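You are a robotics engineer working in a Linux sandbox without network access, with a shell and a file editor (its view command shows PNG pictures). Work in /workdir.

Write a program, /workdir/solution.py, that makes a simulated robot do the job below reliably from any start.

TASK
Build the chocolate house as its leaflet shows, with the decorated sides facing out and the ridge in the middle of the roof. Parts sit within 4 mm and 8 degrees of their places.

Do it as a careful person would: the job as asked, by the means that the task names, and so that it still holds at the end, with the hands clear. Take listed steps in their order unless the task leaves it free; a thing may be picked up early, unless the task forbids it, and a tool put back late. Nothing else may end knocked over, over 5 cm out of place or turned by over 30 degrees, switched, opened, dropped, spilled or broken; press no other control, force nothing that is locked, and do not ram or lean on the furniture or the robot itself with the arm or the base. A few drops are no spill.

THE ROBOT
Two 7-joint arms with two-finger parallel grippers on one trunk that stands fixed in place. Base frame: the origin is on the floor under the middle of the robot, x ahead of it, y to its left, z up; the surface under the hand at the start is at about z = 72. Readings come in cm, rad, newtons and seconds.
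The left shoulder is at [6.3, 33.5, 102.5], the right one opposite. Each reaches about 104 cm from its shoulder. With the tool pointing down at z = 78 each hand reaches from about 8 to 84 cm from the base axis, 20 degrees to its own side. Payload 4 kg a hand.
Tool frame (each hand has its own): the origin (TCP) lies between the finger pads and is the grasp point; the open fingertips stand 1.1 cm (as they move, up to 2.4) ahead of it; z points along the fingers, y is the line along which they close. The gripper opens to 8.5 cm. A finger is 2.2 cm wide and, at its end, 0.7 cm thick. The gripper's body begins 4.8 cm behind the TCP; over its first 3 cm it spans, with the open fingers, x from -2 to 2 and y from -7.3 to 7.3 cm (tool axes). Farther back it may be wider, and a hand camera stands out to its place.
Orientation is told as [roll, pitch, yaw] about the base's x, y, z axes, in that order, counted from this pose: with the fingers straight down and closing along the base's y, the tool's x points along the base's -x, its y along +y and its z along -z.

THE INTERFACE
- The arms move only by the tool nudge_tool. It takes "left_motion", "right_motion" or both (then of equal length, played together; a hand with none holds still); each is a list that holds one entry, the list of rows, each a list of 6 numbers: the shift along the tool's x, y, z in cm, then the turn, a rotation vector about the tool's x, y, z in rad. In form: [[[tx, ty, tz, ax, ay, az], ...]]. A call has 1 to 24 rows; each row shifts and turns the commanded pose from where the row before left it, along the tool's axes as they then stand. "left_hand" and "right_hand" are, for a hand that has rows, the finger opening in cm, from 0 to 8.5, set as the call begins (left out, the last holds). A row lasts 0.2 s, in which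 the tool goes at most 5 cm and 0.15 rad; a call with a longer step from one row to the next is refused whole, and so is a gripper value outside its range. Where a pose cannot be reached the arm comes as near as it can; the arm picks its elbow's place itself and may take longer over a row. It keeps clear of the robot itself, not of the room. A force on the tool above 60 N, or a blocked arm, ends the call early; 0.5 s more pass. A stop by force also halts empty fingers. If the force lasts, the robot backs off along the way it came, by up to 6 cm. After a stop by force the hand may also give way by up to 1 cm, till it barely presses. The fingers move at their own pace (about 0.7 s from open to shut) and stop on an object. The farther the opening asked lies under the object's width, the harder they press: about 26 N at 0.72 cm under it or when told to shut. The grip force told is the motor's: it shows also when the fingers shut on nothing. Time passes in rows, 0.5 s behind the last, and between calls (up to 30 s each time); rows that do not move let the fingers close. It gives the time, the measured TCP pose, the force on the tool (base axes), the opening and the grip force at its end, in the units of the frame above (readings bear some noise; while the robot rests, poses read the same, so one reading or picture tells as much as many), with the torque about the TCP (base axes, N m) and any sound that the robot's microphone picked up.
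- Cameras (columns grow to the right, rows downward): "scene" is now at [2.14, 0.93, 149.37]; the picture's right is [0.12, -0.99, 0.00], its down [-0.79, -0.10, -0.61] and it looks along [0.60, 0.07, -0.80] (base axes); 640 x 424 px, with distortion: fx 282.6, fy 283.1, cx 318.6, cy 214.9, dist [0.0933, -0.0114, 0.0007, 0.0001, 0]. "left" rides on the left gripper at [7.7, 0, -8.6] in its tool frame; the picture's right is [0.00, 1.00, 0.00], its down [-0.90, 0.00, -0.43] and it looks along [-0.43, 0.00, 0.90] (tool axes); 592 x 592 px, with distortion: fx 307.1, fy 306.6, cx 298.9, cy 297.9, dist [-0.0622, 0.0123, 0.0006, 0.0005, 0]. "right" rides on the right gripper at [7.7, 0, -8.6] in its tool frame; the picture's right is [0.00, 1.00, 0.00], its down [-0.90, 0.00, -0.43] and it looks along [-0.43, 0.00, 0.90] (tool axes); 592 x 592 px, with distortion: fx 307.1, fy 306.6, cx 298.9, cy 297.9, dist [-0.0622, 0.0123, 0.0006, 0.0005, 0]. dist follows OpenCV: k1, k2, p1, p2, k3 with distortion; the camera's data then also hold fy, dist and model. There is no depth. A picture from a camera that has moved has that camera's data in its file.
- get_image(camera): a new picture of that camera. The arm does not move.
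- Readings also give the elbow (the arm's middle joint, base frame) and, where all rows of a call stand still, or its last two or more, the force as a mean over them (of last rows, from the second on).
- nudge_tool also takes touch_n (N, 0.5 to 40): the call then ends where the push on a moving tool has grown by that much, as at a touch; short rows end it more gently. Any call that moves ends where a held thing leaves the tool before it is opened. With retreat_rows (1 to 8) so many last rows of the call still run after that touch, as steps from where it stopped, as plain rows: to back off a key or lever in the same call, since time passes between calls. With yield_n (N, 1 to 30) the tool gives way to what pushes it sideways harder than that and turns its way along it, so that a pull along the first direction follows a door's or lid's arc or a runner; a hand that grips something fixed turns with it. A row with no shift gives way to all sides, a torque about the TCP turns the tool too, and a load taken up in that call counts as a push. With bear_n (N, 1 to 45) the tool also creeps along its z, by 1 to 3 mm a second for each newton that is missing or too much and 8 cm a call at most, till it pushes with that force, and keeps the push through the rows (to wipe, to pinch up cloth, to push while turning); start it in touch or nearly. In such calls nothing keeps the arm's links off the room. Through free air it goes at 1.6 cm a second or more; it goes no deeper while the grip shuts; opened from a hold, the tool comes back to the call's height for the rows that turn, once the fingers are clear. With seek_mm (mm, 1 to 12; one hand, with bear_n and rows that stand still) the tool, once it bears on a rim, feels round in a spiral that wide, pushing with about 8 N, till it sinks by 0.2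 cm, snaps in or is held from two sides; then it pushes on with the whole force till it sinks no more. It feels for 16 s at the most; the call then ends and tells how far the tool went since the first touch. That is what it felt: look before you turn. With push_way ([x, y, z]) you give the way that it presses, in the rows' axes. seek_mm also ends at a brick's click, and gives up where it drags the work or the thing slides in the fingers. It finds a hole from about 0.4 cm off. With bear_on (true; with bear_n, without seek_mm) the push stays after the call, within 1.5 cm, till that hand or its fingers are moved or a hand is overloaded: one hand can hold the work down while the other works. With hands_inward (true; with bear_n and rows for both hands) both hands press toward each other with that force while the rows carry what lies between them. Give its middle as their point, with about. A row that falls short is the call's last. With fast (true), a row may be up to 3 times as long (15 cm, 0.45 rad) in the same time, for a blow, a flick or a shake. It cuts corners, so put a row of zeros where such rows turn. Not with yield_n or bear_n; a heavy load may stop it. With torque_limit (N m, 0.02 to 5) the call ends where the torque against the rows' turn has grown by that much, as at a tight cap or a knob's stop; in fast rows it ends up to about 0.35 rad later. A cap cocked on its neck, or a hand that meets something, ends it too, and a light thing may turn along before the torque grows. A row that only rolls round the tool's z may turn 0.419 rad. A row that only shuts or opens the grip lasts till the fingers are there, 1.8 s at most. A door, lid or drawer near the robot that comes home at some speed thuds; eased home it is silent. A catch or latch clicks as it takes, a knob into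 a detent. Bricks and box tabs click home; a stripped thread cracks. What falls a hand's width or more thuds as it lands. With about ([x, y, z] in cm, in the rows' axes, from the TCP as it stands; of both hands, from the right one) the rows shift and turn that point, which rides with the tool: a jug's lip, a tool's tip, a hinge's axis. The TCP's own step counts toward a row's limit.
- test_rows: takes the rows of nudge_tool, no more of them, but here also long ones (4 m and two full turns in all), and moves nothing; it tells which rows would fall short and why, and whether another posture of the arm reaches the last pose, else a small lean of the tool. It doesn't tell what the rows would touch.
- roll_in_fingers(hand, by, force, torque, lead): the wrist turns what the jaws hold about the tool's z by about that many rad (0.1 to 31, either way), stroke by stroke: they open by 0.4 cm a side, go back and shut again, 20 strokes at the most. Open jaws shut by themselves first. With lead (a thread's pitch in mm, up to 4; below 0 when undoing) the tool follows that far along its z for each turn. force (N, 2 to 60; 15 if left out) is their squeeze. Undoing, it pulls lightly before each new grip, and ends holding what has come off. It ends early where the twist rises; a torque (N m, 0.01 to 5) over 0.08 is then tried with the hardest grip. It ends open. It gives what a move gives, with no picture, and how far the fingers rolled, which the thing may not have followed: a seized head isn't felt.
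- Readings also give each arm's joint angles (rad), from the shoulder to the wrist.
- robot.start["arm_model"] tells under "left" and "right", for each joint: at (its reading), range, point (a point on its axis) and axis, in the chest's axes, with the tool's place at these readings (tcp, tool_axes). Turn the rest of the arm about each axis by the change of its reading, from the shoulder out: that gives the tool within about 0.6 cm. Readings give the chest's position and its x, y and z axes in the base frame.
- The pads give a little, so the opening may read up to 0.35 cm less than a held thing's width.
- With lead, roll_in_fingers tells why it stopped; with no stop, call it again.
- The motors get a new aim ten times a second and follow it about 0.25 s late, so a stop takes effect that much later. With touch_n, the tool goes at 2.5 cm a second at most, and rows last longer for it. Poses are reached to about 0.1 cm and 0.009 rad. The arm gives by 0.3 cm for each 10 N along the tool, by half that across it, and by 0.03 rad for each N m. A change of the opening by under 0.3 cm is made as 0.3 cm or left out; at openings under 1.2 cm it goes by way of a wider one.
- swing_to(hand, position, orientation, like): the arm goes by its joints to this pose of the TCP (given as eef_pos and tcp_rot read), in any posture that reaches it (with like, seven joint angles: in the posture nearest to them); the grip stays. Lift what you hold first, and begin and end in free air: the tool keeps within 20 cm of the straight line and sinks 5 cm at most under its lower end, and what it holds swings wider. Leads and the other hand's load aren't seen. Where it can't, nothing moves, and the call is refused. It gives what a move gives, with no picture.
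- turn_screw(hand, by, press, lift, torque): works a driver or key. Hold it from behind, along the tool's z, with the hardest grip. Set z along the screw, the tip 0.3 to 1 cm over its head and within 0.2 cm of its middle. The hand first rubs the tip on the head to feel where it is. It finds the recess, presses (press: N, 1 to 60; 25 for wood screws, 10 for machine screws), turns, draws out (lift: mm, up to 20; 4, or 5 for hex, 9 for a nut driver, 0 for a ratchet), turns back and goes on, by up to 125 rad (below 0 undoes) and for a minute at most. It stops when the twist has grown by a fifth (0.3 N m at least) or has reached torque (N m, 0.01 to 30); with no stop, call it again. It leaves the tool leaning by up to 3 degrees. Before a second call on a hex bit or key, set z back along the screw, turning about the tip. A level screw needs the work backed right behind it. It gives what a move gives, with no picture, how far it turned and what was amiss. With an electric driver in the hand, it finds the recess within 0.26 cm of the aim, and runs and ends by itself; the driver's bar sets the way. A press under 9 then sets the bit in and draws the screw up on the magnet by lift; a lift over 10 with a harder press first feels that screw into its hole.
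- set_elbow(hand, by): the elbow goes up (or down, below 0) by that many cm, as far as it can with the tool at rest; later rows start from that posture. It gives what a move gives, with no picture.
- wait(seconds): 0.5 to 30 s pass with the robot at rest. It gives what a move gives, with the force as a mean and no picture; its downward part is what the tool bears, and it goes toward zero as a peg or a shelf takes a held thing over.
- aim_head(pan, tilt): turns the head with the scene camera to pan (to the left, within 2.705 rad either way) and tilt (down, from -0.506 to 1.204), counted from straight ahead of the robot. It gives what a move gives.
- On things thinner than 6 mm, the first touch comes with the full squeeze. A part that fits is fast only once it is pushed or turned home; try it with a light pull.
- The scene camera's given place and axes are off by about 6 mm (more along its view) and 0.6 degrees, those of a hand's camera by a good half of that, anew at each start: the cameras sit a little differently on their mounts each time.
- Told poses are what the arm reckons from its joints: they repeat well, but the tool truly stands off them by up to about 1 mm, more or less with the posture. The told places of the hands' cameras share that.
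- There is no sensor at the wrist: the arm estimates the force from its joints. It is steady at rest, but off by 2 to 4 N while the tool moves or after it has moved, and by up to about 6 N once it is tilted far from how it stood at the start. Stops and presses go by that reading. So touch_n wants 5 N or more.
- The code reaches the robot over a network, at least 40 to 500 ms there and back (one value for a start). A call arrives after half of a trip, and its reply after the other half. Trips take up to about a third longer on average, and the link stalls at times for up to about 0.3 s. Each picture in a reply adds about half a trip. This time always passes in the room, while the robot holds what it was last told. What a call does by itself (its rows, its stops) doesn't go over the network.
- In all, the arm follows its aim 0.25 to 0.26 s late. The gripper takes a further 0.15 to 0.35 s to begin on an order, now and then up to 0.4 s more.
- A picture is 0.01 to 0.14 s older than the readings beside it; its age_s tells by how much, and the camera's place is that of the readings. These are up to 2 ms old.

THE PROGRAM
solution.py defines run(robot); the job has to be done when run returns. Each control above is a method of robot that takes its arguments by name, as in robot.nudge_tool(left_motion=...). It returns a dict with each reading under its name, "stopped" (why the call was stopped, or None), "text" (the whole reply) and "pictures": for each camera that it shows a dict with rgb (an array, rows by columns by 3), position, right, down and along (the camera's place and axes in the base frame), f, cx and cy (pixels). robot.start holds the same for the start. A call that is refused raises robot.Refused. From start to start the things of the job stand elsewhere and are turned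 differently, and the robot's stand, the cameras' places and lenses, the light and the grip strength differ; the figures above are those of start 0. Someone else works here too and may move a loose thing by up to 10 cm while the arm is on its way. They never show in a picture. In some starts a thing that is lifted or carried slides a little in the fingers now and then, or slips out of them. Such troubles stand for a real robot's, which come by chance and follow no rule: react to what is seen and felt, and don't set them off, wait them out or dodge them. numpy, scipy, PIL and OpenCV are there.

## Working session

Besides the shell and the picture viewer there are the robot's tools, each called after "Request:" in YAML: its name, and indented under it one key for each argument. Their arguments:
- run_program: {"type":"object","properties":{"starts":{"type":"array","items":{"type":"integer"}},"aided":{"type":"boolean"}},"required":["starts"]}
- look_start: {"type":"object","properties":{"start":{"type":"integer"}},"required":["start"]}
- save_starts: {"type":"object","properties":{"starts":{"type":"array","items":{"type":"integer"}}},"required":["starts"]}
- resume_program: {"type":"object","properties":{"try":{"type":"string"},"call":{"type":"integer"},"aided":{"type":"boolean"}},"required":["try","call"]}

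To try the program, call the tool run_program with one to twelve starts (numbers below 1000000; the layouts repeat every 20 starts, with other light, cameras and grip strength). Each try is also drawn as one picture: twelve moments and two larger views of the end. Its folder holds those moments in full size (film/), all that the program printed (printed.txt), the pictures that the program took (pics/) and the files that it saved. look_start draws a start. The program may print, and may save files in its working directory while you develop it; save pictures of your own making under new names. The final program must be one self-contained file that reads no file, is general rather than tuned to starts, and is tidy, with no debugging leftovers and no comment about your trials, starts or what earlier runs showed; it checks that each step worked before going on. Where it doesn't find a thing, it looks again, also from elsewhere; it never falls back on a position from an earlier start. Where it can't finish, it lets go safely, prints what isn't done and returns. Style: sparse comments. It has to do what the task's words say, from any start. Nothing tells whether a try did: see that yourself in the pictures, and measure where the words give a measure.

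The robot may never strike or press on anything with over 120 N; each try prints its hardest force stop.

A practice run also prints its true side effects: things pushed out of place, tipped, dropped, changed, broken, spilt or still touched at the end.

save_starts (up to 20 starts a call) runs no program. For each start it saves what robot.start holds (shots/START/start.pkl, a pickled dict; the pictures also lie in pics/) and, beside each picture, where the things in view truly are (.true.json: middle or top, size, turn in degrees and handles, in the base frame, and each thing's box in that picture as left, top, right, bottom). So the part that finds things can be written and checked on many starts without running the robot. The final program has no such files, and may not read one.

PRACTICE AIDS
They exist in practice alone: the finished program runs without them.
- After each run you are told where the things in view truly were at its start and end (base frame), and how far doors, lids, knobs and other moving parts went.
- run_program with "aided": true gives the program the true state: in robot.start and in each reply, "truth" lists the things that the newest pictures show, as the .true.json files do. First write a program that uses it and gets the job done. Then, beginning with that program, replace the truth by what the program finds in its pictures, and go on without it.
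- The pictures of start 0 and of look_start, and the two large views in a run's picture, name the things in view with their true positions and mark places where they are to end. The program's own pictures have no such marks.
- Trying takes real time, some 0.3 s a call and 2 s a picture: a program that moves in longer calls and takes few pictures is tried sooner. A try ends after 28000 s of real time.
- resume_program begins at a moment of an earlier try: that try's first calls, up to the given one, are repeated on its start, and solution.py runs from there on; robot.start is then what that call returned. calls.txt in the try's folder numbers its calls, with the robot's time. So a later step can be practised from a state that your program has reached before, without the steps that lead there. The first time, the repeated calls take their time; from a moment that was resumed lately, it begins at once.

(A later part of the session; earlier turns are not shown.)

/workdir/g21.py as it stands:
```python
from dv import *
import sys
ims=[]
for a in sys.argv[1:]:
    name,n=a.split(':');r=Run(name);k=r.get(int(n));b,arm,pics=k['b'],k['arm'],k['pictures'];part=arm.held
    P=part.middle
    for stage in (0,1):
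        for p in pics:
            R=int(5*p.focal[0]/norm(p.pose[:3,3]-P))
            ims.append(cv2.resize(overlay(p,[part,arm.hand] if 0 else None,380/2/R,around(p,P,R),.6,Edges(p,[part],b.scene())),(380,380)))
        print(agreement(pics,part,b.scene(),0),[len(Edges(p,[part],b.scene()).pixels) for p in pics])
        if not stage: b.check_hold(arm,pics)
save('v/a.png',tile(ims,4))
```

```bash
cd /workdir && sed -i 's/R=int(5\*p.focal/R=int(1.5*part.shape.radius*p.focal/; s/print(agreement(pics,part,b.scene(),0),/print(part.middle,agreement(pics,part,b.scene(),0),/' g21.py && python3 g21.py 012_start22:317 012_start22:780 012_start22:787; grep -E "^\[(34[0-9]|35[0-9]) " runs/012_start22/log.txt | grep -E "HOLD|REFIT|DONE|base [0-9]" | sed -E 's/ +/ /g' | cut -c1-210
```

```text
[52.57  4.9  75.36] 0.42231327430187293 [0, 10]
[53.21  5.1  76.21] 0.5012797765331422 [0, 11]
[45.29  6.24 87.87] 0.27595739066441854 [27, 125]
[45.27  6.4  87.46] 0.573577925307048 [30, 128]
[45.34  6.41 82.49] 0.8577692115653837 [30, 53]
[45.34  6.43 82.44] 0.8660472972276811 [30, 53]
[346 648s] fit#779 [130, 131] 0.84 base 824/948 slab 173/204 wall 19/19 wall 105/132 gable 49/61 gable 25/53 | base [ 0.08 -0.08 -0.09] [-0.1 0.1 -0. ]; slack [-0.14 -0. 0.05] [-0.4 0.1 0.4]
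[346 648s] REFIT 0.85 roof slab [-0.04 0.02 0.44] [-0.1 -0.1 0. ] TRUE off [-0.03 0.1 -0.44] yaw -161.0/-162 tilt 18/18
[346 648s] HOLD#780 SLID [-0.04 0.02 0.44] [-0.1 -0.1 0. ] TRUE off [-0.03 0.1 -0.44] yaw -161.0/-162 tilt 18/18
[349 652s] fit#786 [132, 133] 0.82 base 793/892 slab 110/149 wall 0/2 wall 99/131 gable 38/65 gable 16/43 | base [ 0.05 -0.04 -0.01] [-0.2 -0.1 0. ]; slack [-0.14 0.02 0.02] [-0.2 0.2 0.3]
[349 652s] REFIT 0.87 roof slab [-0.01 0.01 0.05] [-0. 0. 0.] TRUE off [-0.06 0.13 -0.46] yaw -161.0/-162 tilt 18/18
[349 652s] HOLD#787 [-0.01 0.01 0.05] [-0. 0. 0.] TRUE off [-0.06 0.13 -0.46] yaw -161.0/-162 tilt 18/18
[353 656s] fit#791 [134, 135] 0.82 base 776/853 slab 109/147 wall 1/10 wall 98/131 gable 39/66 gable 13/42 | base [-0.01 -0.01 0.03] [-0.2 -0.2 -0. ]; slack [-0.13 0.02 -0.02] [-0.2 0.2 0.3]
[353 656s] REFIT 0.87 roof slab [-0.03 -0. -0.01] [-0. -0.1 0. ] TRUE off [-0.03 0.15 -0.52] yaw -161.0/-162 tilt 18/18
[353 656s] HOLD#792 [-0.03 -0. -0.01] [-0. -0.1 0. ] TRUE off [-0.03 0.15 -0.52] yaw -161.0/-162 tilt 18/18
[357 661s] fit#796 [136, 137] 0.88 base 832/889 slab 128/152 slab 78/95 wall 103/131 gable 17/27 gable 16/29 | base [-0. 0. -0.02] [ 0.1 -0. 0. ]; slack [-0.01 -0.03 0.01] [-0.3 -0.1 0.6]
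[357 661s] REFIT 0.75 roof slab seated [ 0.01 0.02 -0.06] [ 0.6 -0.3 -0.1] TRUE off [-0.03 -0.01 -0.03] yaw -161.0/-162 tilt 45/44
[357 661s] DONE roof slab TRUE off [-0.02 -0.06 0.01] yaw -161.0/-162 tilt 45/45
```

View /workdir/v/a.png

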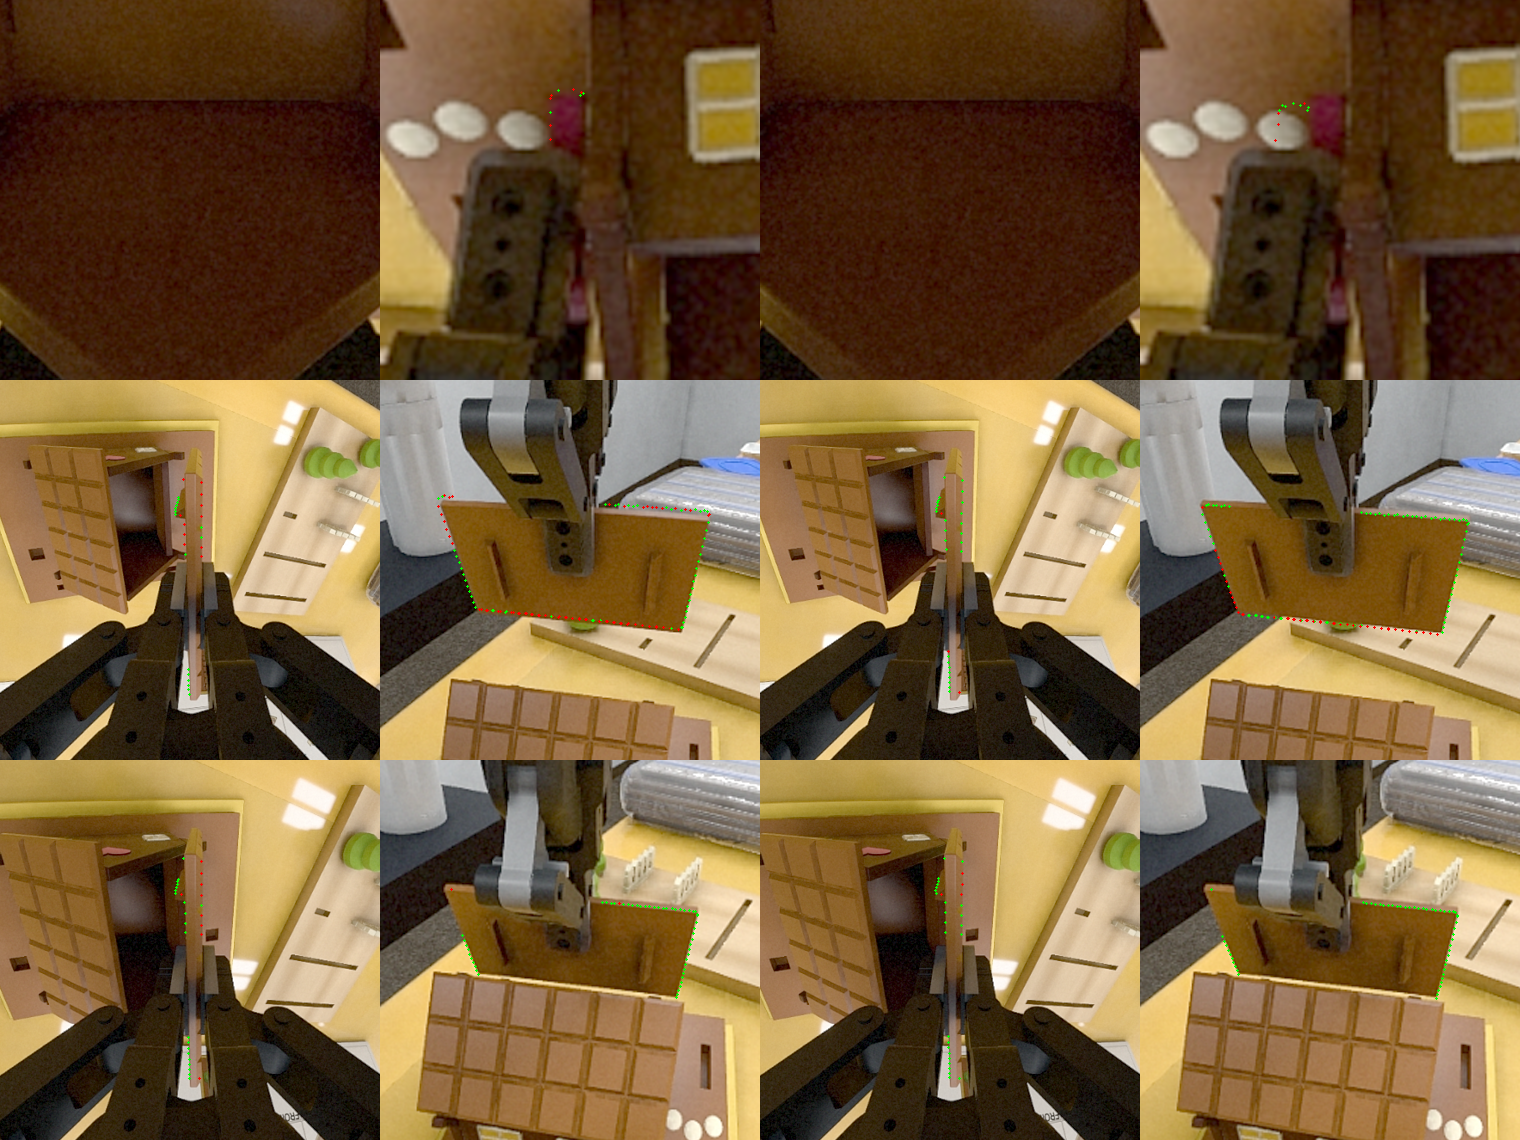

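```bash
cd /workdir && wc -l src/*.py && cat src/a_geom.py src/b_vision.py
```

```text
  370 src/a_geom.py
  338 src/b_vision.py
  131 src/c_arm.py
  278 src/d_plan.py
  568 src/e_build.py
  123 src/z_dev.py
 1808 total
"""Builds the chocolate house: finds the parts by fitting their models to the camera pictures,
plans a grip and a way for each, and sets it into its place. Lengths are in cm."""
from collections import Counter
from contextlib import suppress
from copy import copy
from functools import lru_cache
from itertools import islice, product

import cv2
import numpy as np
from numpy.linalg import inv, norm
from scipy.linalg import eigh
from scipy.ndimage import gaussian_filter, gaussian_filter1d
from scipy.optimize import least_squares
from scipy.spatial import ConvexHull
from scipy.spatial.transform import Rotation as Rot

TABLE_Z = 72.0
TAB, SHOULDER = 0.8, 0.13
X, Y, Z = np.eye(3)
DOWN = np.diag([-1.0, 1.0, -1.0])


class Trouble(Exception):
    """A step did not work and has to be tried anew."""


class Stuck(Exception):
    """The job cannot be finished."""


# ---------------------------------------------------------------- poses

def shift(x=0.0, y=0.0, z=0.0):
    T = np.eye(4)
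    T[:3, 3] = x, y, z
    return T


def frame(R, p=(0, 0, 0)):
    T = shift(*p)
    T[:3, :3] = R
    return T


def turn(axis, degrees):
    return frame(Rot.from_euler(axis, degrees, degrees=True).as_matrix())


def spot(x, y, yaw=0.0, z=0.0):
    return shift(x, y, z) @ turn("z", yaw)


def twist(v):
    return frame(cv2.Rodrigues(np.array(v[3:], float))[0], v[:3])


def untwist(T):
    return np.r_[T[:3, 3], Rot.from_matrix(T[:3, :3]).as_rotvec()]


def apply(T, P):
    return np.asarray(P, float) @ T[:3, :3].T + T[:3, 3]


def undone(poses):
    U = np.zeros_like(poses) + np.eye(4)
    U[..., :3, :3] = poses[..., :3, :3].swapaxes(-1, -2)
    U[..., :3, 3:] = -U[..., :3, :3] @ poses[..., :3, 3:]
    return U


def spread_over(poses, P):
    """The points as they lie at each of the poses."""
    return (P @ poses[:, :3, :3].transpose(0, 2, 1) + poses[:, None, :3, 3]).reshape(-1, 3)


def apart(A, B):
    """Distance and angle (degrees) between two poses."""
    v = untwist(inv(A) @ B)
    return norm(v[:3]), np.degrees(norm(v[3:]))


def near(A, B, distance, degrees):
    return all(np.less(apart(A, B), (distance, degrees)))


def first(items):
    return items[0]


def unit(V):
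    return V / (norm(V, axis=-1, keepdims=True) + 1e-12)


def raised(T, height):
    return shift(z=height) @ T


def between(A, B, count):
    """So many poses on the straight way from A to B, with B as the last."""
    v = untwist(inv(A) @ B)
    return np.array([A @ twist(v * k / count) for k in range(1, count + 1)])


# ---------------------------------------------------------------- models

TABLE, DARK, MILK, BASE, SLOT, GOLD, WOOD, CREAM, GREEN, PINK, WINDOW, PAPER, ROBOT, UNKNOWN = range(14)


class Shape:
    """A union of convex solids, each given as (material, corner points)."""

    def __init__(self, solids, spacing=0.4):
        planes, points, tangents = [], [], []
        for _, V in solids:
            V = np.asarray(V, float)
            hull = ConvexHull(V)
            faces = hull.equations[np.unique(hull.equations.round(4) + 0.0, axis=0, return_index=True)[1]]
            planes.append(faces)
            V = V[hull.vertices]
            on = abs(V @ faces[:, :3].T + faces[:, 3]) < 1e-4
            for i, j in zip(*np.nonzero(np.triu(on.astype(int) @ on.T >= 2, 1))):
                length = norm(V[j] - V[i])
                if length > 0.25:
                    n = max(1, round(length / spacing))
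                    points.append(V[i] + ((np.arange(n) + 0.5) / n)[:, None] * (V[j] - V[i]))
                    tangents.append(np.tile((V[j] - V[i]) / length, (n, 1)))
        self.hulls = [(faces, np.min(V, 0), np.max(V, 0)) for faces, (_, V) in zip(planes, solids)]
        self.materials = np.array([m for m, _ in solids])
        self.planes = np.vstack(planes)
        self.owner = np.repeat(np.arange(len(planes)), [len(p) for p in planes])
        self.starts = np.searchsorted(self.owner, np.arange(len(planes)))
        self.points, self.tangents = np.vstack(points), np.vstack(tangents)
        self.corners = np.vstack([V for _, V in solids])
        self.skin = np.vstack([self.corners, self.points[::2]])
        self.low, self.high = self.corners.min(0), self.corners.max(0)
        self.centre = (self.low + self.high) / 2
        self.radius = norm(self.corners - self.centre, axis=1).max()

    def cast(self, origin, rays):
        """Depth, material and normal where each ray first meets the shape."""
        along = rays @ self.planes[:, :3].T
        along[along == 0] = 1e-12
        t = -(self.planes[:, :3] @ origin + self.planes[:, 3]) / along
        entering = np.where(along < 0, t, -np.inf)
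        enter = np.maximum.reduceat(entering, self.starts, axis=1)
        leave = np.minimum.reduceat(np.where(along > 0, t, np.inf), self.starts, axis=1)
        enter[(enter > leave) | (enter < 0.5)] = np.inf
        solid = enter.argmin(1)
        face = np.where(self.owner == solid[:, None], entering, -np.inf).argmax(1)
        return enter.min(1), self.materials[solid], self.planes[face, :3]

    def distance(self, P, limit):
        """A lower bound of the least distance of the points from the shape, up to limit."""
        P = P[((P > self.low - limit) & (P < self.high + limit)).all(1)]
        for planes, low, high in self.hulls if len(P) else []:
            boxed = np.maximum(low - P, P - high).max(1)
            near = boxed < limit
            if near.any():
                limit = min(limit, np.maximum(boxed[near], (P[near] @ planes[:, :3].T + planes[:, 3]).max(1)).min())
        return limit


def box(material, xs, ys, zs):
    return material, list(product(xs, ys, zs))


def sheet(material, outline, ys=(-0.3, 0.3)):
    return material, [(x, y, z) for x, z in outline for y in ys]


def mirrored(outline):
    return outline + [(-x, z) for x, z in outline]


def lathe(material, profile, sides=16, x=0.0, y=0.0, squash=1.0):
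    angles = np.arange(sides) * 2 * np.pi / sides
    return material, [(x + r * np.cos(a), y + squash * r * np.sin(a), z) for r, z in profile for a in angles]


def slot(x, y, length, width=0.7):
    return box(SLOT, (x - length / 2, x + length / 2), (y - width / 2, y + width / 2), (-0.01, 0.003))


def tab(material, length):
    return material, [(x * (length / 2 - cut), y * (0.3 - cut), z) for x, y in product((-1, 1), repeat=2)
                      for cut, z in ((0.15, -TAB), (0, -0.66), (0, SHOULDER))]


def heart(material, tip, size):
    return sheet(material, [(x * size, tip + z * size) for x, z in mirrored([(1, 1.35), (1, 1.65), (0.6, 1.95)]) + [(0, 0)]],
                 (-0.33, -0.29))


def windows(x, half, zs):
    return [box(WINDOW, (s * x - half, s * x + half), (-0.33, -0.29), zs) for s in (-1, 1)]


# A board's origin is the middle of its top. A part's origin is the middle of the line on which it
# stands; its decorated side faces -y.
HOUSE_Y, APEX, EAVE = 2.0, 9.6, 4.95
SHAPES = {
    "base": Shape(
        [box(BASE, (-10.3, 10.3), (-8.3, 8.3), (-1.3, 0)), box(GOLD, (-11.3, 11.3), (-9.3, 9.3), (-1.6, -1.3)),
         slot(0, 6.7, 6.1), slot(0, -2.7, 6.1), slot(0, -3.85, 2.1)]
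        + [s for k in (-1, 1) for s in (slot(k * 4.2, 2, 0.7, 5.5), slot(k * 8.2, -2.6, 1.3, 1.3),
                                        slot(k * 5.2, -6.9, 4.1))]
        + [lathe(CREAM, [(0.8, 0), (0.8, 0.06)], 12, x, y, 0.67) for x, y in ((0.3, -5), (-0.3, -6.2), (0.3, -7.4))]),
    "wall holder": Shape([box(WOOD, (-6.5, 6.5), (-13, 13), (-1.6, 0)), slot(0, 10.5, 6.1), slot(0, 3.5, 6.1),
                          slot(0, -3.5, 5.5), slot(0, -10.5, 5.5)]),
    "roof holder": Shape([box(WOOD, (-7.5, 7.5), (-14, 14), (-1.6, 0)), slot(0, 11, 12.1), slot(0, 4.5, 12.1),
                          slot(4.8, -1.4, 2.1), slot(-3.2, -1.4, 4.1), slot(-3.2, -6.6, 4.1),
                          slot(5.2, -8.5, 1.3, 1.3), slot(-2.5, -12.2, 1.3, 1.3)]),
    "wall": Shape([sheet(DARK, mirrored([(4.3, SHOULDER), (4.3, 4.9)])), tab(DARK, 5.4)] + windows(2.1, 1.2, (1.42, 3.56))),
    "gable": Shape(
        [sheet(DARK, mirrored([(4.5, SHOULDER), (4.5, 5.1)]) + [(0, APEX)]), tab(DARK, 6.0), heart(PINK, 5.35, 1.08)]
        + [sheet(DARK, [(k * x, z) for x, z in outline]) for k in (-1, 1) for outline in (
            [(4.5, 3.0), (5.35, 4.25), (4.5, 5.1)], [(5.35, 4.25), (5.85, 4.75), (5.45, 5.15), (EAVE, APEX - EAVE)])]
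        + windows(3.0, 0.8, (1.57, 3.73))),
    "door": Shape([sheet(PINK, mirrored([(1.4, SHOULDER)] + [(1.4 * np.cos(a), 2.87 + 1.4 * np.sin(a))
                                                             for a in np.radians([0, 20, 40, 60, 80])])),
                   tab(PINK, 2.0), heart(CREAM, 2.55, 0.56)], 0.3),
    "roof slab": Shape([(MILK, [(k * x, y, z) for k in (-1, 1) for x, y, z in (
        (5.85, -0.3, -0.63), (5.85, -0.3, 5.95), (6, -0.15, -TAB), (6, -0.15, 6.1), (6, 0.15, -TAB), (6, 0.3, -0.65), (6, 0.3, 6.1))])]
                       + [(MILK, [(k * x, y, z) for x, y in ((3.87, 0.3), (4.35, 0.3), (4.0, 0.8), (3.87, 0.8))
                                  for z in (0.3, 4.4)]) for k in (-1, 1)]),
    "ridge": Shape([sheet(CREAM, [(0, 1.55), (0, 2.02), (k * 1.94, 0.08), (k * 1.9, 0), (k * 1.55, 0)], (-6, 6))
                    for k in (-1, 1)]
                   + [sheet(DARK, [(0, 1.9), (k, 1.0), (k, 4.1), (0, 4.1)], (-1, 1)) for k in (-1, 1)]
                   + [box(CREAM, (-1.12, 1.12), (-1.12, 1.12), (4.1, 4.4))]),
    "tree": Shape([(DARK, [(x * r, y * r, z) for x, y in product((-1, 1), repeat=2)
                           for r, z in ((0.45, -TAB), (0.6, -0.6), (0.6, 0.8))]),
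                   lathe(GREEN, [(1.8, 0.7), (1.8, 1.55), (1.25, 2.6)], 20),
                   lathe(GREEN, [(1.45, 2.6), (1.45, 3.4), (0.8, 4.55)]),
                   lathe(GREEN, [(1.05, 4.55), (1.05, 5.12), (0.1, 6.5)])], 0.3),
    "fence": Shape([sheet(CREAM, mirrored([(3.1, SHOULDER), (3.1, 0.84)])), tab(CREAM, 4.0),
                    box(CREAM, (-2.6, 2.6), (-0.2, 0.2), (1.55, 1.9))]
                   + [sheet(CREAM, [(x + u, z) for u, z in mirrored([(0.45, 0.84), (0.45, 2.5)]) + [(0, 3.0)]])
                      for x in (-2.6, -1.3, 0, 1.3, 2.6)]),
    "leaflet": Shape([(PAPER, [(x, y, z) for x in (-21, 21) for y, z in ((-9.65, 0), (-0.1, 26.5), (9.65, 0))])], 1.0),
}
STOCK = {
    "wall holder": [("wall", 0, -10.5), ("wall", 0, -3.5), ("gable", 0, 3.5), ("gable", 0, 10.5)],
    "roof holder": [("roof slab", 0, 4.5), ("roof slab", 0, 11), ("door", 4.8, -1.4), ("fence", -3.2, -1.4),
                    ("fence", -3.2, -6.6), ("tree", 5.2, -8.5), ("tree", -2.5, -12.2)],
}
TAB_LENGTH = {"wall": 5.4, "gable": 6.0, "roof slab": 12.0, "door": 2.0, "fence": 4.0}
SYMMETRY = {"tree": (0, 90, 180, 270), "fence": (0, 180), "ridge": (0, 180)}

# The steps of the leaflet, with the places of the parts on the base.
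ON_ROOF = shift(0, -EAVE, APEX - EAVE) @ turn("x", -45) @ shift(0, -0.3, TAB)
STEPS = [
    ("wall", [spot(4.2, HOUSE_Y, 90), spot(-4.2, HOUSE_Y, -90)]),
    ("gable", [spot(0, 6.7, 180), spot(0, -2.7)]),
    ("door", [spot(0, -3.85)]),
    ("roof slab", [spot(0, HOUSE_Y, yaw) @ ON_ROOF for yaw in (90, -90)]),
    ("ridge", [spot(0, HOUSE_Y, 0, APEX + 0.6 * np.sqrt(2) - 1.5)]),
    ("tree", [spot(8.2, -2.6), spot(-8.2, -2.6)]),
    ("fence", [spot(5.2, -6.9), spot(-5.2, -6.9)]),
]
PLACES = [(name, T) for name, poses in STEPS for T in poses]


def propped(degrees):
    """A slab turned up from the roof by so much, with its lower edge still in the gables' hooks."""
    return shift(0, 0.3, 0.6 * np.sin(np.radians(degrees)) - TAB) @ turn("x", degrees) @ shift(0, -0.3, TAB)


def postures(shape, fallen):
    """Ways in which a thing can be on a flat top, with its middle over the origin."""
    ups = [up for up in product((-1, 0, 1), repeat=3) if 0 < np.abs(up).sum() < 3] if fallen else [Z]
    turns = [frame(Rot.align_vectors(Z, unit(np.array(up)))[0].as_matrix()) for up in ups]
    return [shift(*-apply(T, shape.centre)[:2], -apply(T, shape.corners)[:, 2].min()) @ T for T in turns]


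def fingertip(opening):
    """How far the fingertips stand ahead of the TCP."""
    return np.sqrt(5.715 ** 2 - (opening / 2 - 0.49) ** 2) - 3.2


@lru_cache(maxsize=None)
def gripper(opening):
    y, z = opening / 2, fingertip(opening)
    elbow = (6.0 + 0.08 * opening, -5.4 - 0.26 * opening)
    links = [
        (1.1, [(y, z), (y + 0.7, z), (y, z - 3.75), (y + 0.7, z - 3.75)]),
        (0.75, [(y + 0.7, z - 0.6), (y + 1.3, z - 0.7), (y + 0.7, z - 3.9), (y + 1.5, z - 3.9)]),
        (1.6, [(y + 0.1, z - 3.95), (y + 1.9, z - 3.95), (y + 3.2, z - 5.0), (y + 2.6, z - 6.0), (y + 0.1, z - 5.3)]),
        (1.95, [(y + 0.1, z - 5.0), (y + 1.5, z - 5.0), (0.6, -7.7), (2.0, -8.3)]),
        (1.9, [(y + 2.0, z - 5.6), (y + 3.2, z - 5.0), (elbow[0] + 0.6, elbow[1]), (elbow[0], elbow[1] - 1.0),
               (elbow[0] - 0.8, elbow[1])]),
        (0.6, [(3.0, -8.0), (3.0, -9.5), (elbow[0], elbow[1] - 0.8), (elbow[0] - 1.2, elbow[1] + 1.0)])]
    solids = [(ROBOT, [(x, k * v, w) for x in (-half, half) for v, w in outline]) for half, outline in links for k in (-1, 1)]
    solids += [lathe(ROBOT, [(2.2, -6.4), (3.9, -8.0), (3.9, -14.5)], 10, squash=1.1),
               box(ROBOT, (-2.0, 2.0), (-2.6, 2.6), (-8.0, -5.2)),
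               box(ROBOT, (-6.3, -3.0), (-1.6, 1.6), (-11.5, -6.3)),
               sheet(ROBOT, [(6.2, -9.3), (9.2, -7.9), (10.7, -11.0), (7.6, -12.4), (3.7, -12.6)], (-1.6, 1.6)),
               lathe(ROBOT, [(4.6, -14.5), (4.6, -35.0)], 8),
               box(ROBOT, (0, 8.0), (-5.0, 5.0), (-19.0, -14.0))]
    return Shape(solids, 0.6)


class Thing:
    """Something with a pose relative to what carries it."""

    def __init__(self, name, local, parent=None, shape=None, berth=0.0):
        self.name, self.local, self.parent = name, local, parent
        self.shape = shape or SHAPES.get(name)
        self.berth, self.lost = berth, False

    @property
    def pose(self):
        return self.local if self.parent is None else self.parent.pose @ self.local

    def set_down(self, pose):
        """The thing lies at the pose from now on, on a spot of the table of its own."""
        self.parent = Thing("spot", spot(*apply(pose, self.shape.centre)[:2], z=TABLE_Z))
        self.local = inv(self.parent.local) @ pose

    @property
    def loose(self):
        return self.root.name == "spot"

    @property
    def root(self):
        return self if self.parent is None else self.parent.root

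    @property
    def middle(self):
        return apply(self.pose, self.shape.centre)

    def rides_on(self, other):
        return self is other or (self.parent is not None and self.parent.rides_on(other))


def trace(bodies, origin, rays):
    """What each ray meets among the (shape, pose) bodies: index, depth, material and normal."""
    depth = np.where(rays[:, 2] < -0.02, (TABLE_Z - origin[2]) / np.minimum(rays[:, 2], -0.02), 1e4)
< truncated lines 348-442 >
...e(len(things)), [len(t.shape.points) for t in things])
        P = self.points()
        pixels = picture.project(P)
        along = picture.project(P + 0.01 * np.vstack([t.shape.tangents @ t.pose[:3, :3].T for t in things])) - pixels
        eye = picture.pose[:3, 3]
        distance = norm(P - eye, axis=1)
        self.normal = unit(along)[:, ::-1] * (1, -1)
        keep = picture.shows(pixels, 5) & (norm(along, axis=1) * distance > 0.003 * picture.focal[0])
        keep[0] |= not keep.any()
        pixels, distance = pixels[keep], distance[keep]
        self.select(keep)
        probes = pixels + np.array([-1.0, 1.0, -5.0, 5.0])[:, None, None] * self.normal
        index, depth, material, normal = (a.reshape(4, -1, *a.shape[1:]) for a in trace(
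            [(t.shape, t.pose) for t in scene], eye, picture.rays(probes)))
        own = np.array([scene.index(t) for t in things])[self.which]
        on_edge = ((index[:2] == own) & (abs(depth[:2] - distance) < 0.15 + 0.012 * distance)).any(0)
        colour = shaded(material, normal)
        contrast = colour[1] - colour[0]
        keep = (on_edge & (depth[:2].min(0) > distance - 0.3 - 0.02 * distance) & (material < ROBOT).all(0)
                & (material[0] != material[1]) & picture.shows(pixels, 5))
        self.select(keep)
        self.pixels, self.contrast = pixels[keep], unit(contrast[keep])

    def select(self, keep):
        self.local, self.which, self.normal = self.local[keep], self.which[keep], self.normal[keep]

    def points(self):
        T = np.array([t.pose for t in self.things])[self.which]
        return np.einsum("nij,nj->ni", T[:, :3, :3], self.local) + T[:, :3, 3]

    def offsets(self):
        return ((self.picture.project(self.points()) - self.pixels) * self.normal).sum(1)

    def strength(self, reach):
        """The colour step per pixel at the offsets -reach..reach, counted as far as it goes the expected way."""
        if not len(self.pixels):
            return np.zeros((0, round(2 * reach / self.STEP) + 1))
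        s = np.arange(-reach - 2, reach + 2.01, self.STEP)
        line = self.pixels[:, None] + s[:, None] * self.normal[:, None]
        side = self.normal[:, None, ::-1] * (1, -1)
        profile = sum(self.picture.sample(line + k * side) for k in (-1, 0, 1)) / 3
        light = (np.maximum(profile, 0) / 255) ** GAMMA
        step = gaussian_filter1d(light, 0.6 / self.STEP, axis=1, order=1)[:, 8:-8] / self.STEP
        agree = (unit(np.gradient(profile, axis=1)[:, 8:-8]) * self.contrast[:, None]).sum(2)
        level = np.maximum(light.mean((1, 2)), 0.003) ** (1 / GAMMA)
        slope = 255 / GAMMA * level ** (1 - GAMMA) / (0.5 + 1.3 * level)
        return norm(step, axis=2) * np.clip(0.6 + 0.6 * agree, 0.1, 1) * slope[:, None]

    def measure(self, reach):
        """The offset of the best edge near each point, and its strength."""
        S = self.strength(reach)
        peak = np.zeros_like(S)
        peak[:, 1:-1] = S[:, 1:-1] * (S[:, 1:-1] >= S[:, :-2]) * (S[:, 1:-1] > S[:, 2:])
        s = np.linspace(-reach, reach, S.shape[1])
        k = (peak / (1 + (1.5 * s / reach) ** 2)).argmax(1).clip(1, len(s) - 2)
        i = np.arange(len(k))
        a, b, c = S[i, k - 1], S[i, k], S[i, k + 1]
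        return s[k] + self.STEP * np.clip((a - c) / (2 * (a - 2 * b + c) - 1e-9), -1, 1), peak[i, k]


def spread(xyz, degrees):
    return np.r_[np.broadcast_to(xyz, 3), np.radians(np.broadcast_to(degrees, 3))] + 1e-6


def fit(pictures, things, scene, free, search=None, reaches=(5, 3, 2, 2)):
    """Moves the free nodes (node: spread of its pose) till the things' edges lie on those in the pictures.
    Returns, for each thing, the share of its edge points that were found, and their number."""
    nodes, start = list(free), [n.local for n in free]
    sigma = np.concatenate([free[n] for n in nodes])

    def set_to(x):
        for k, node in enumerate(nodes):
            node.local = start[k] @ twist((x * sigma)[6 * k:6 * k + 6])

    def linearise(x):
        set_to(x)
        edges = [Edges(p, things, scene) for p in pictures]
        J = np.zeros((sum(len(e.pixels) for e in edges), len(x)))
        for k in np.nonzero(sigma > 2e-6)[0]:
            set_to(x + 0.01 * np.eye(len(x))[k])
            J[:, k] = np.concatenate([e.offsets() for e in edges]) / 0.01
        set_to(x)
        return edges, J

    x = np.zeros(len(sigma))
    if search:
        edges, J = linearise(x)
        x = coarse_search(edges, J, np.repeat([n in search for n in nodes], 6))
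    for reach in reaches:
        edges, J = linearise(x)
        offset, strength = (np.concatenate(a) for a in zip(*[e.measure(reach) for e in edges]))
        trust = np.clip((strength - 2) / 10, 0, 1) / 0.6 ** 2
        step = np.zeros(len(x))
        for scale in (reach / 2, reach / 3, reach / 4, reach / 4, reach / 5):
            w = trust / (1 + ((offset - J @ step) / scale) ** 2) ** 2
            step = np.linalg.solve((J.T * w) @ J + np.eye(len(x)), (J.T * w) @ offset - x)
        x = x + step
    set_to(x)
    found = (abs(offset - J @ step) < 1.0) & (strength > 3)
    which = np.concatenate([e.which for e in edges])
    return {t: (found[which == k].sum(), (which == k).sum()) for k, t in enumerate(things)}


def share(found):
    hits, total = np.sum(list(found.values()), 0)
    return hits / (total + 8)


def agreement(pictures, part, scene, expected):
    """How well the pictures bear out the part's pose, from 0 to 1. Half of it is the share of its edge points found,
    out of at least so many, half the share of those that tell about the motion that is borne out least."""
    rows, found = [], []
    for picture in pictures:
        edges = Edges(picture, [part], scene)
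        P = edges.points()
        slope = np.stack([((picture.project(P + 0.01 * a) - edges.pixels) * edges.normal).sum(1) for a in (X, Y, Z)], 1)
        allowed = np.clip(8 * norm(slope, axis=1), 1, 2)
        rows.append(10 * np.c_[slope, np.cross(P - part.middle, slope) / 3] / allowed[:, None])
        offset, strength = edges.measure(3)
        found.append((abs(offset) < allowed) & (strength > 3))
    J, found = np.vstack(rows), np.concatenate(found)
    weakest = eigh((J.T * found) @ J + 1.2 * np.eye(6), J.T @ J + 2 * np.eye(6), eigvals_only=True)[0]
    return ((found.sum() + 5) / (max(len(found), expected) + 10) + weakest) / 2


def refit(pictures, part, node, scene, close, wide):
    """Fits the part by moving the node that carries it: within the close spread, unless a search within one of the
    wide ones agrees clearly better, in edges and in colours. Returns the agreement."""
    slacks = {p.slack: spread(0.07, 0) for p in pictures[1:]}
    start, best, views = {n: n.local for n in (node, *slacks)}, None, []
    expected = 0.9 * sum(len(Edges(p, [part], scene).pixels) for p in pictures)
    afar = [(shift(x, 0, z), wide[0]) for z in (1.0, 2.0, 0, -1.0) for x in (0, -1.0, 1.0) if x or z]
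    for k, (offset, reach) in enumerate([(np.eye(4), reach) for reach in (close, *wide)] + afar):
        if k and best[1] > (0.78 if k <= len(wide) else 0.55):
            break
        node.local = node.local @ offset
        if k:
            fit(pictures, [part], scene, {node: reach}, [node], (5,))
        fit(pictures, [part], scene, {node: np.maximum(close, reach / 3), **slacks}, None, (3, 2, 2))
        agrees = agreement(pictures, part, scene, expected)
        value = agrees - 0.08 * (k > 0) - 0.08 * (k > len(wide))
        if not k:
            nearest = part.pose
        elif value > best[0] - 0.1 and not near(part.pose, nearest, 0.1, 1.5):
            views = views or [Colours(p, [t for t in scene if t is not part]) for p in pictures]
            new, old = (rating(views, [(part.shape, np.eye(4))], T) for T in (part.pose, nearest))
            value += np.clip((new - old) / (max(abs(new), abs(old)) + 1), -1, 0.15)
        if not k or value > best[0]:
            best = value, agrees, node.local
        for n in start:
            n.local = start[n]
    node.local = best[2]
    return best[1]


def coarse_search(edges, J, active):
    """The linearised pose change, within about three spreads, that puts most points on edges."""
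    if not len(J):
        return np.zeros(J.shape[1])
    reach = int(np.clip(3 * np.percentile(norm(J[:, active], axis=1), 90), 6, 60))
    S = np.vstack([e.strength(reach) for e in edges])
    pick = np.linspace(0, len(J) - 1, min(len(J), 400)).astype(int)
    S, J = (S / (S + 10))[pick], J[pick]
    rng = np.random.default_rng(0)
    tries, width, blur = np.zeros((1, J.shape[1])), 1.4, reach / 10
    for count in (4000, 1500, 1500, 1000, 1000, 600):
        field = gaussian_filter1d(S, max(blur, 0.7) / Edges.STEP, axis=1)
        field = np.pad(field - field.mean(1, keepdims=True), ((0, 0), (1, 1)))
        tries = np.vstack([tries, tries[rng.integers(len(tries), size=count)]
                           + rng.normal(size=(count, J.shape[1])) * width * active])
        k = np.rint((tries @ J.T + reach) / Edges.STEP + 1).astype(int).clip(0, field.shape[1] - 1)
        score = field[np.arange(len(J)), k].mean(1) - 0.001 * (tries ** 2).sum(1)
        tries = tries[np.argsort(-score)[:max(5, count // 100)]]
        width, blur = min(width * 0.55, 0.4), blur * 0.6
    return tries[0]


def tone(rgb):
    """Brightness and two hues of the colours, in units of their usual scatter."""
    r, g, b = np.moveaxis(np.log(np.maximum(rgb, 0) + 20), -1, 0)
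    return np.stack([(r + g) / 0.36, (r - g) / 0.045, (g - b) / 0.17], -1)


def likelihood(tones, material, normal):
    """How likely the tones are for the material, which may lie in shadow or mirror the lamps."""
    shadow, total = 0.3 * (tone(LIT) - tone(SHADED))[material], 0
    stretch = 1 + (shadow ** 2).sum(-1)
    for weight, gloss in ((0.05, 0), (0.015, 0.012), (0.01, 0.04)):
        off = tones - tone(255 * ((shaded(material, normal) / 255) ** 2.2 + gloss) ** (1 / 2.2))
        total = total + weight / (1 + ((off ** 2).sum(-1) - (off * shadow).sum(-1) ** 2 / stretch) / 5) ** 4
    return total / np.sqrt(stretch)


class Colours:
    """Tells how much better a picture's colours fit the scene with one more thing in it."""

    def __init__(self, picture, scene):
        self.picture, self.eye = picture, picture.pose[:3, 3]
        rgb = cv2.GaussianBlur(picture.rgb, (0, 0), 0.7)
        rows, columns = np.indices(rgb.shape[:2])
        grid = np.stack([columns, rows], -1)[::3, ::3] + 1.0
        _, self.depth, material, normal = (a.reshape(*grid.shape[:2], *a.shape[1:])[rows // 3, columns // 3] for a in trace(
            [(t.shape, t.pose) for t in scene], self.eye, picture.rays(grid)))
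        table = (material == TABLE) & (norm((tone(rgb) - tone(LIT[TABLE])) / (3.5, 2, 2), axis=-1) < 1)
        if table.sum() > 200:
            rgb = rgb * (LIT[TABLE] / np.median(rgb[table], 0))[[0, 1, 1]]
        self.tones = tone(rgb)
        cells = tuple(np.moveaxis((self.tones - self.tones.min((0, 1))).astype(int), -1, 0))
        counts = np.zeros([c.max() + 1 for c in cells])
        np.add.at(counts, cells, 1 / rows.size)
        glare = (material == TABLE) * np.clip((rgb[..., 1] - 195) / 30, 0, 1)
        self.plain = (0.3 * gaussian_filter(counts, 0.7)[cells] + 0.0005 + 0.02 * glare + 0.015 * (material == PAPER)
                      + 0.7 * likelihood(self.tones, material, normal) * (material < ROBOT))
        self.gains, self.known = np.zeros((len(LIT), 3, *rows.shape), np.float32), set()

    def scorer(self, bodies, pose, count):
        """A function that rates poses, near the given one, of the (shape, local pose) bodies."""
        corners = np.vstack([apply(pose @ T, shape.corners) for shape, T in bodies]) - self.eye
        ahead = unit(corners.mean(0))
        axes = np.linalg.svd(corners - np.outer(corners @ ahead, ahead), False)[2][:2]
        flat = corners @ axes.T / np.maximum(corners @ ahead, 3)[:, None]
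        cell = np.sqrt(np.ptp(flat, axis=0).prod() / count)
        grid = np.stack(np.meshgrid(*(np.arange(a + cell / 2, b + cell / 2, cell) for a, b in zip(flat.min(0), flat.max(0)))), -1)
        rays = unit(ahead + grid.reshape(-1, 2) @ axes)
        hits = trace([(shape, pose @ T) for shape, T in bodies], self.eye, rays)
        rays, _, depth, material, normal = (a[hits[0] >= 0] for a in (rays, *hits))
        points, facing = apply(inv(pose), self.eye + rays * depth[:, None]), normal @ pose[:3, :3]
        area = (cell * depth) ** 2 / np.maximum(0.15, -(rays * normal).sum(1))
        for kind, up in product(set(material) - self.known, range(3)):
            self.gains[kind, up] = np.log(0.12 + 0.88 * likelihood(self.tones, kind, up / 2 * Z) / self.plain).clip(None, 2.5)
        self.known.update(material)

        def score(poses):
            turned = poses[:, :3, :3].transpose(0, 2, 1)
            P, N = points @ turned + poses[:, None, :3, 3], facing @ turned
            pixels, distance = self.picture.project(P), norm(P - self.eye, axis=2)
            shown = self.picture.shows(pixels, 0)
            at = tuple(np.moveaxis(np.rint(pixels * shown[..., None]).astype(int)[..., ::-1], -1, 0))
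            weight = area * np.maximum(0, ((self.eye - P) * N).sum(2)) / distance * (shown & (distance < self.depth[at] + 0.6))
            gain = self.gains[(material, np.rint(2 * N[..., 2].clip(0, 1)).astype(int), *at)]
            return (weight * gain * ((self.eye[2] - TABLE_Z) / distance) ** 2).sum(1)

        return score


def rating(views, bodies, pose):
    return sum(view.scorer(bodies, pose, 2500)(pose[None])[0] for view in views)


def scan(views, bodies, groups, sway):
    """The poses at which the bodies best explain the colours, with their scores. The search begins with the groups
    of like-turned poses and then lets the best of them sway by about so much."""
    def rate(pose, count):
        scorers = [view.scorer(bodies, pose, count) for view in views]
        return lambda poses: sum(score(poses) for score in scorers)

    found = []
    for poses in groups:
        scores = rate(poses[len(poses) // 2], 120)(poses)
        found += [(scores[k], poses[k]) for k in np.argsort(-scores)[:12]]
    centre, best, rng = bodies[0][0].centre, [], np.random.default_rng(0)
    for _, T in sorted(found, key=lambda f: -f[0]):
        if len(best) < 10 and not any(near(T @ shift(*centre), B @ shift(*centre), 4, 40) for B in best):
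            best.append(T)
    found = []
    for T in best:
        for count, width in ((300, 1), (300, 0.7), (800, 0.4), (1500, 0.2)):
            score = rate(T, count)
            for _ in range(3):
                pivot = shift(*apply(T, centre))
                tries = np.array([T] + [pivot @ twist(v) @ inv(pivot) @ T for v in rng.normal(size=(40, 6)) * sway * width])
                scores = score(tries)
                T = tries[scores.argmax()]
        found.append((scores.max(), T))
    return sorted(found, key=lambda f: -f[0])
```

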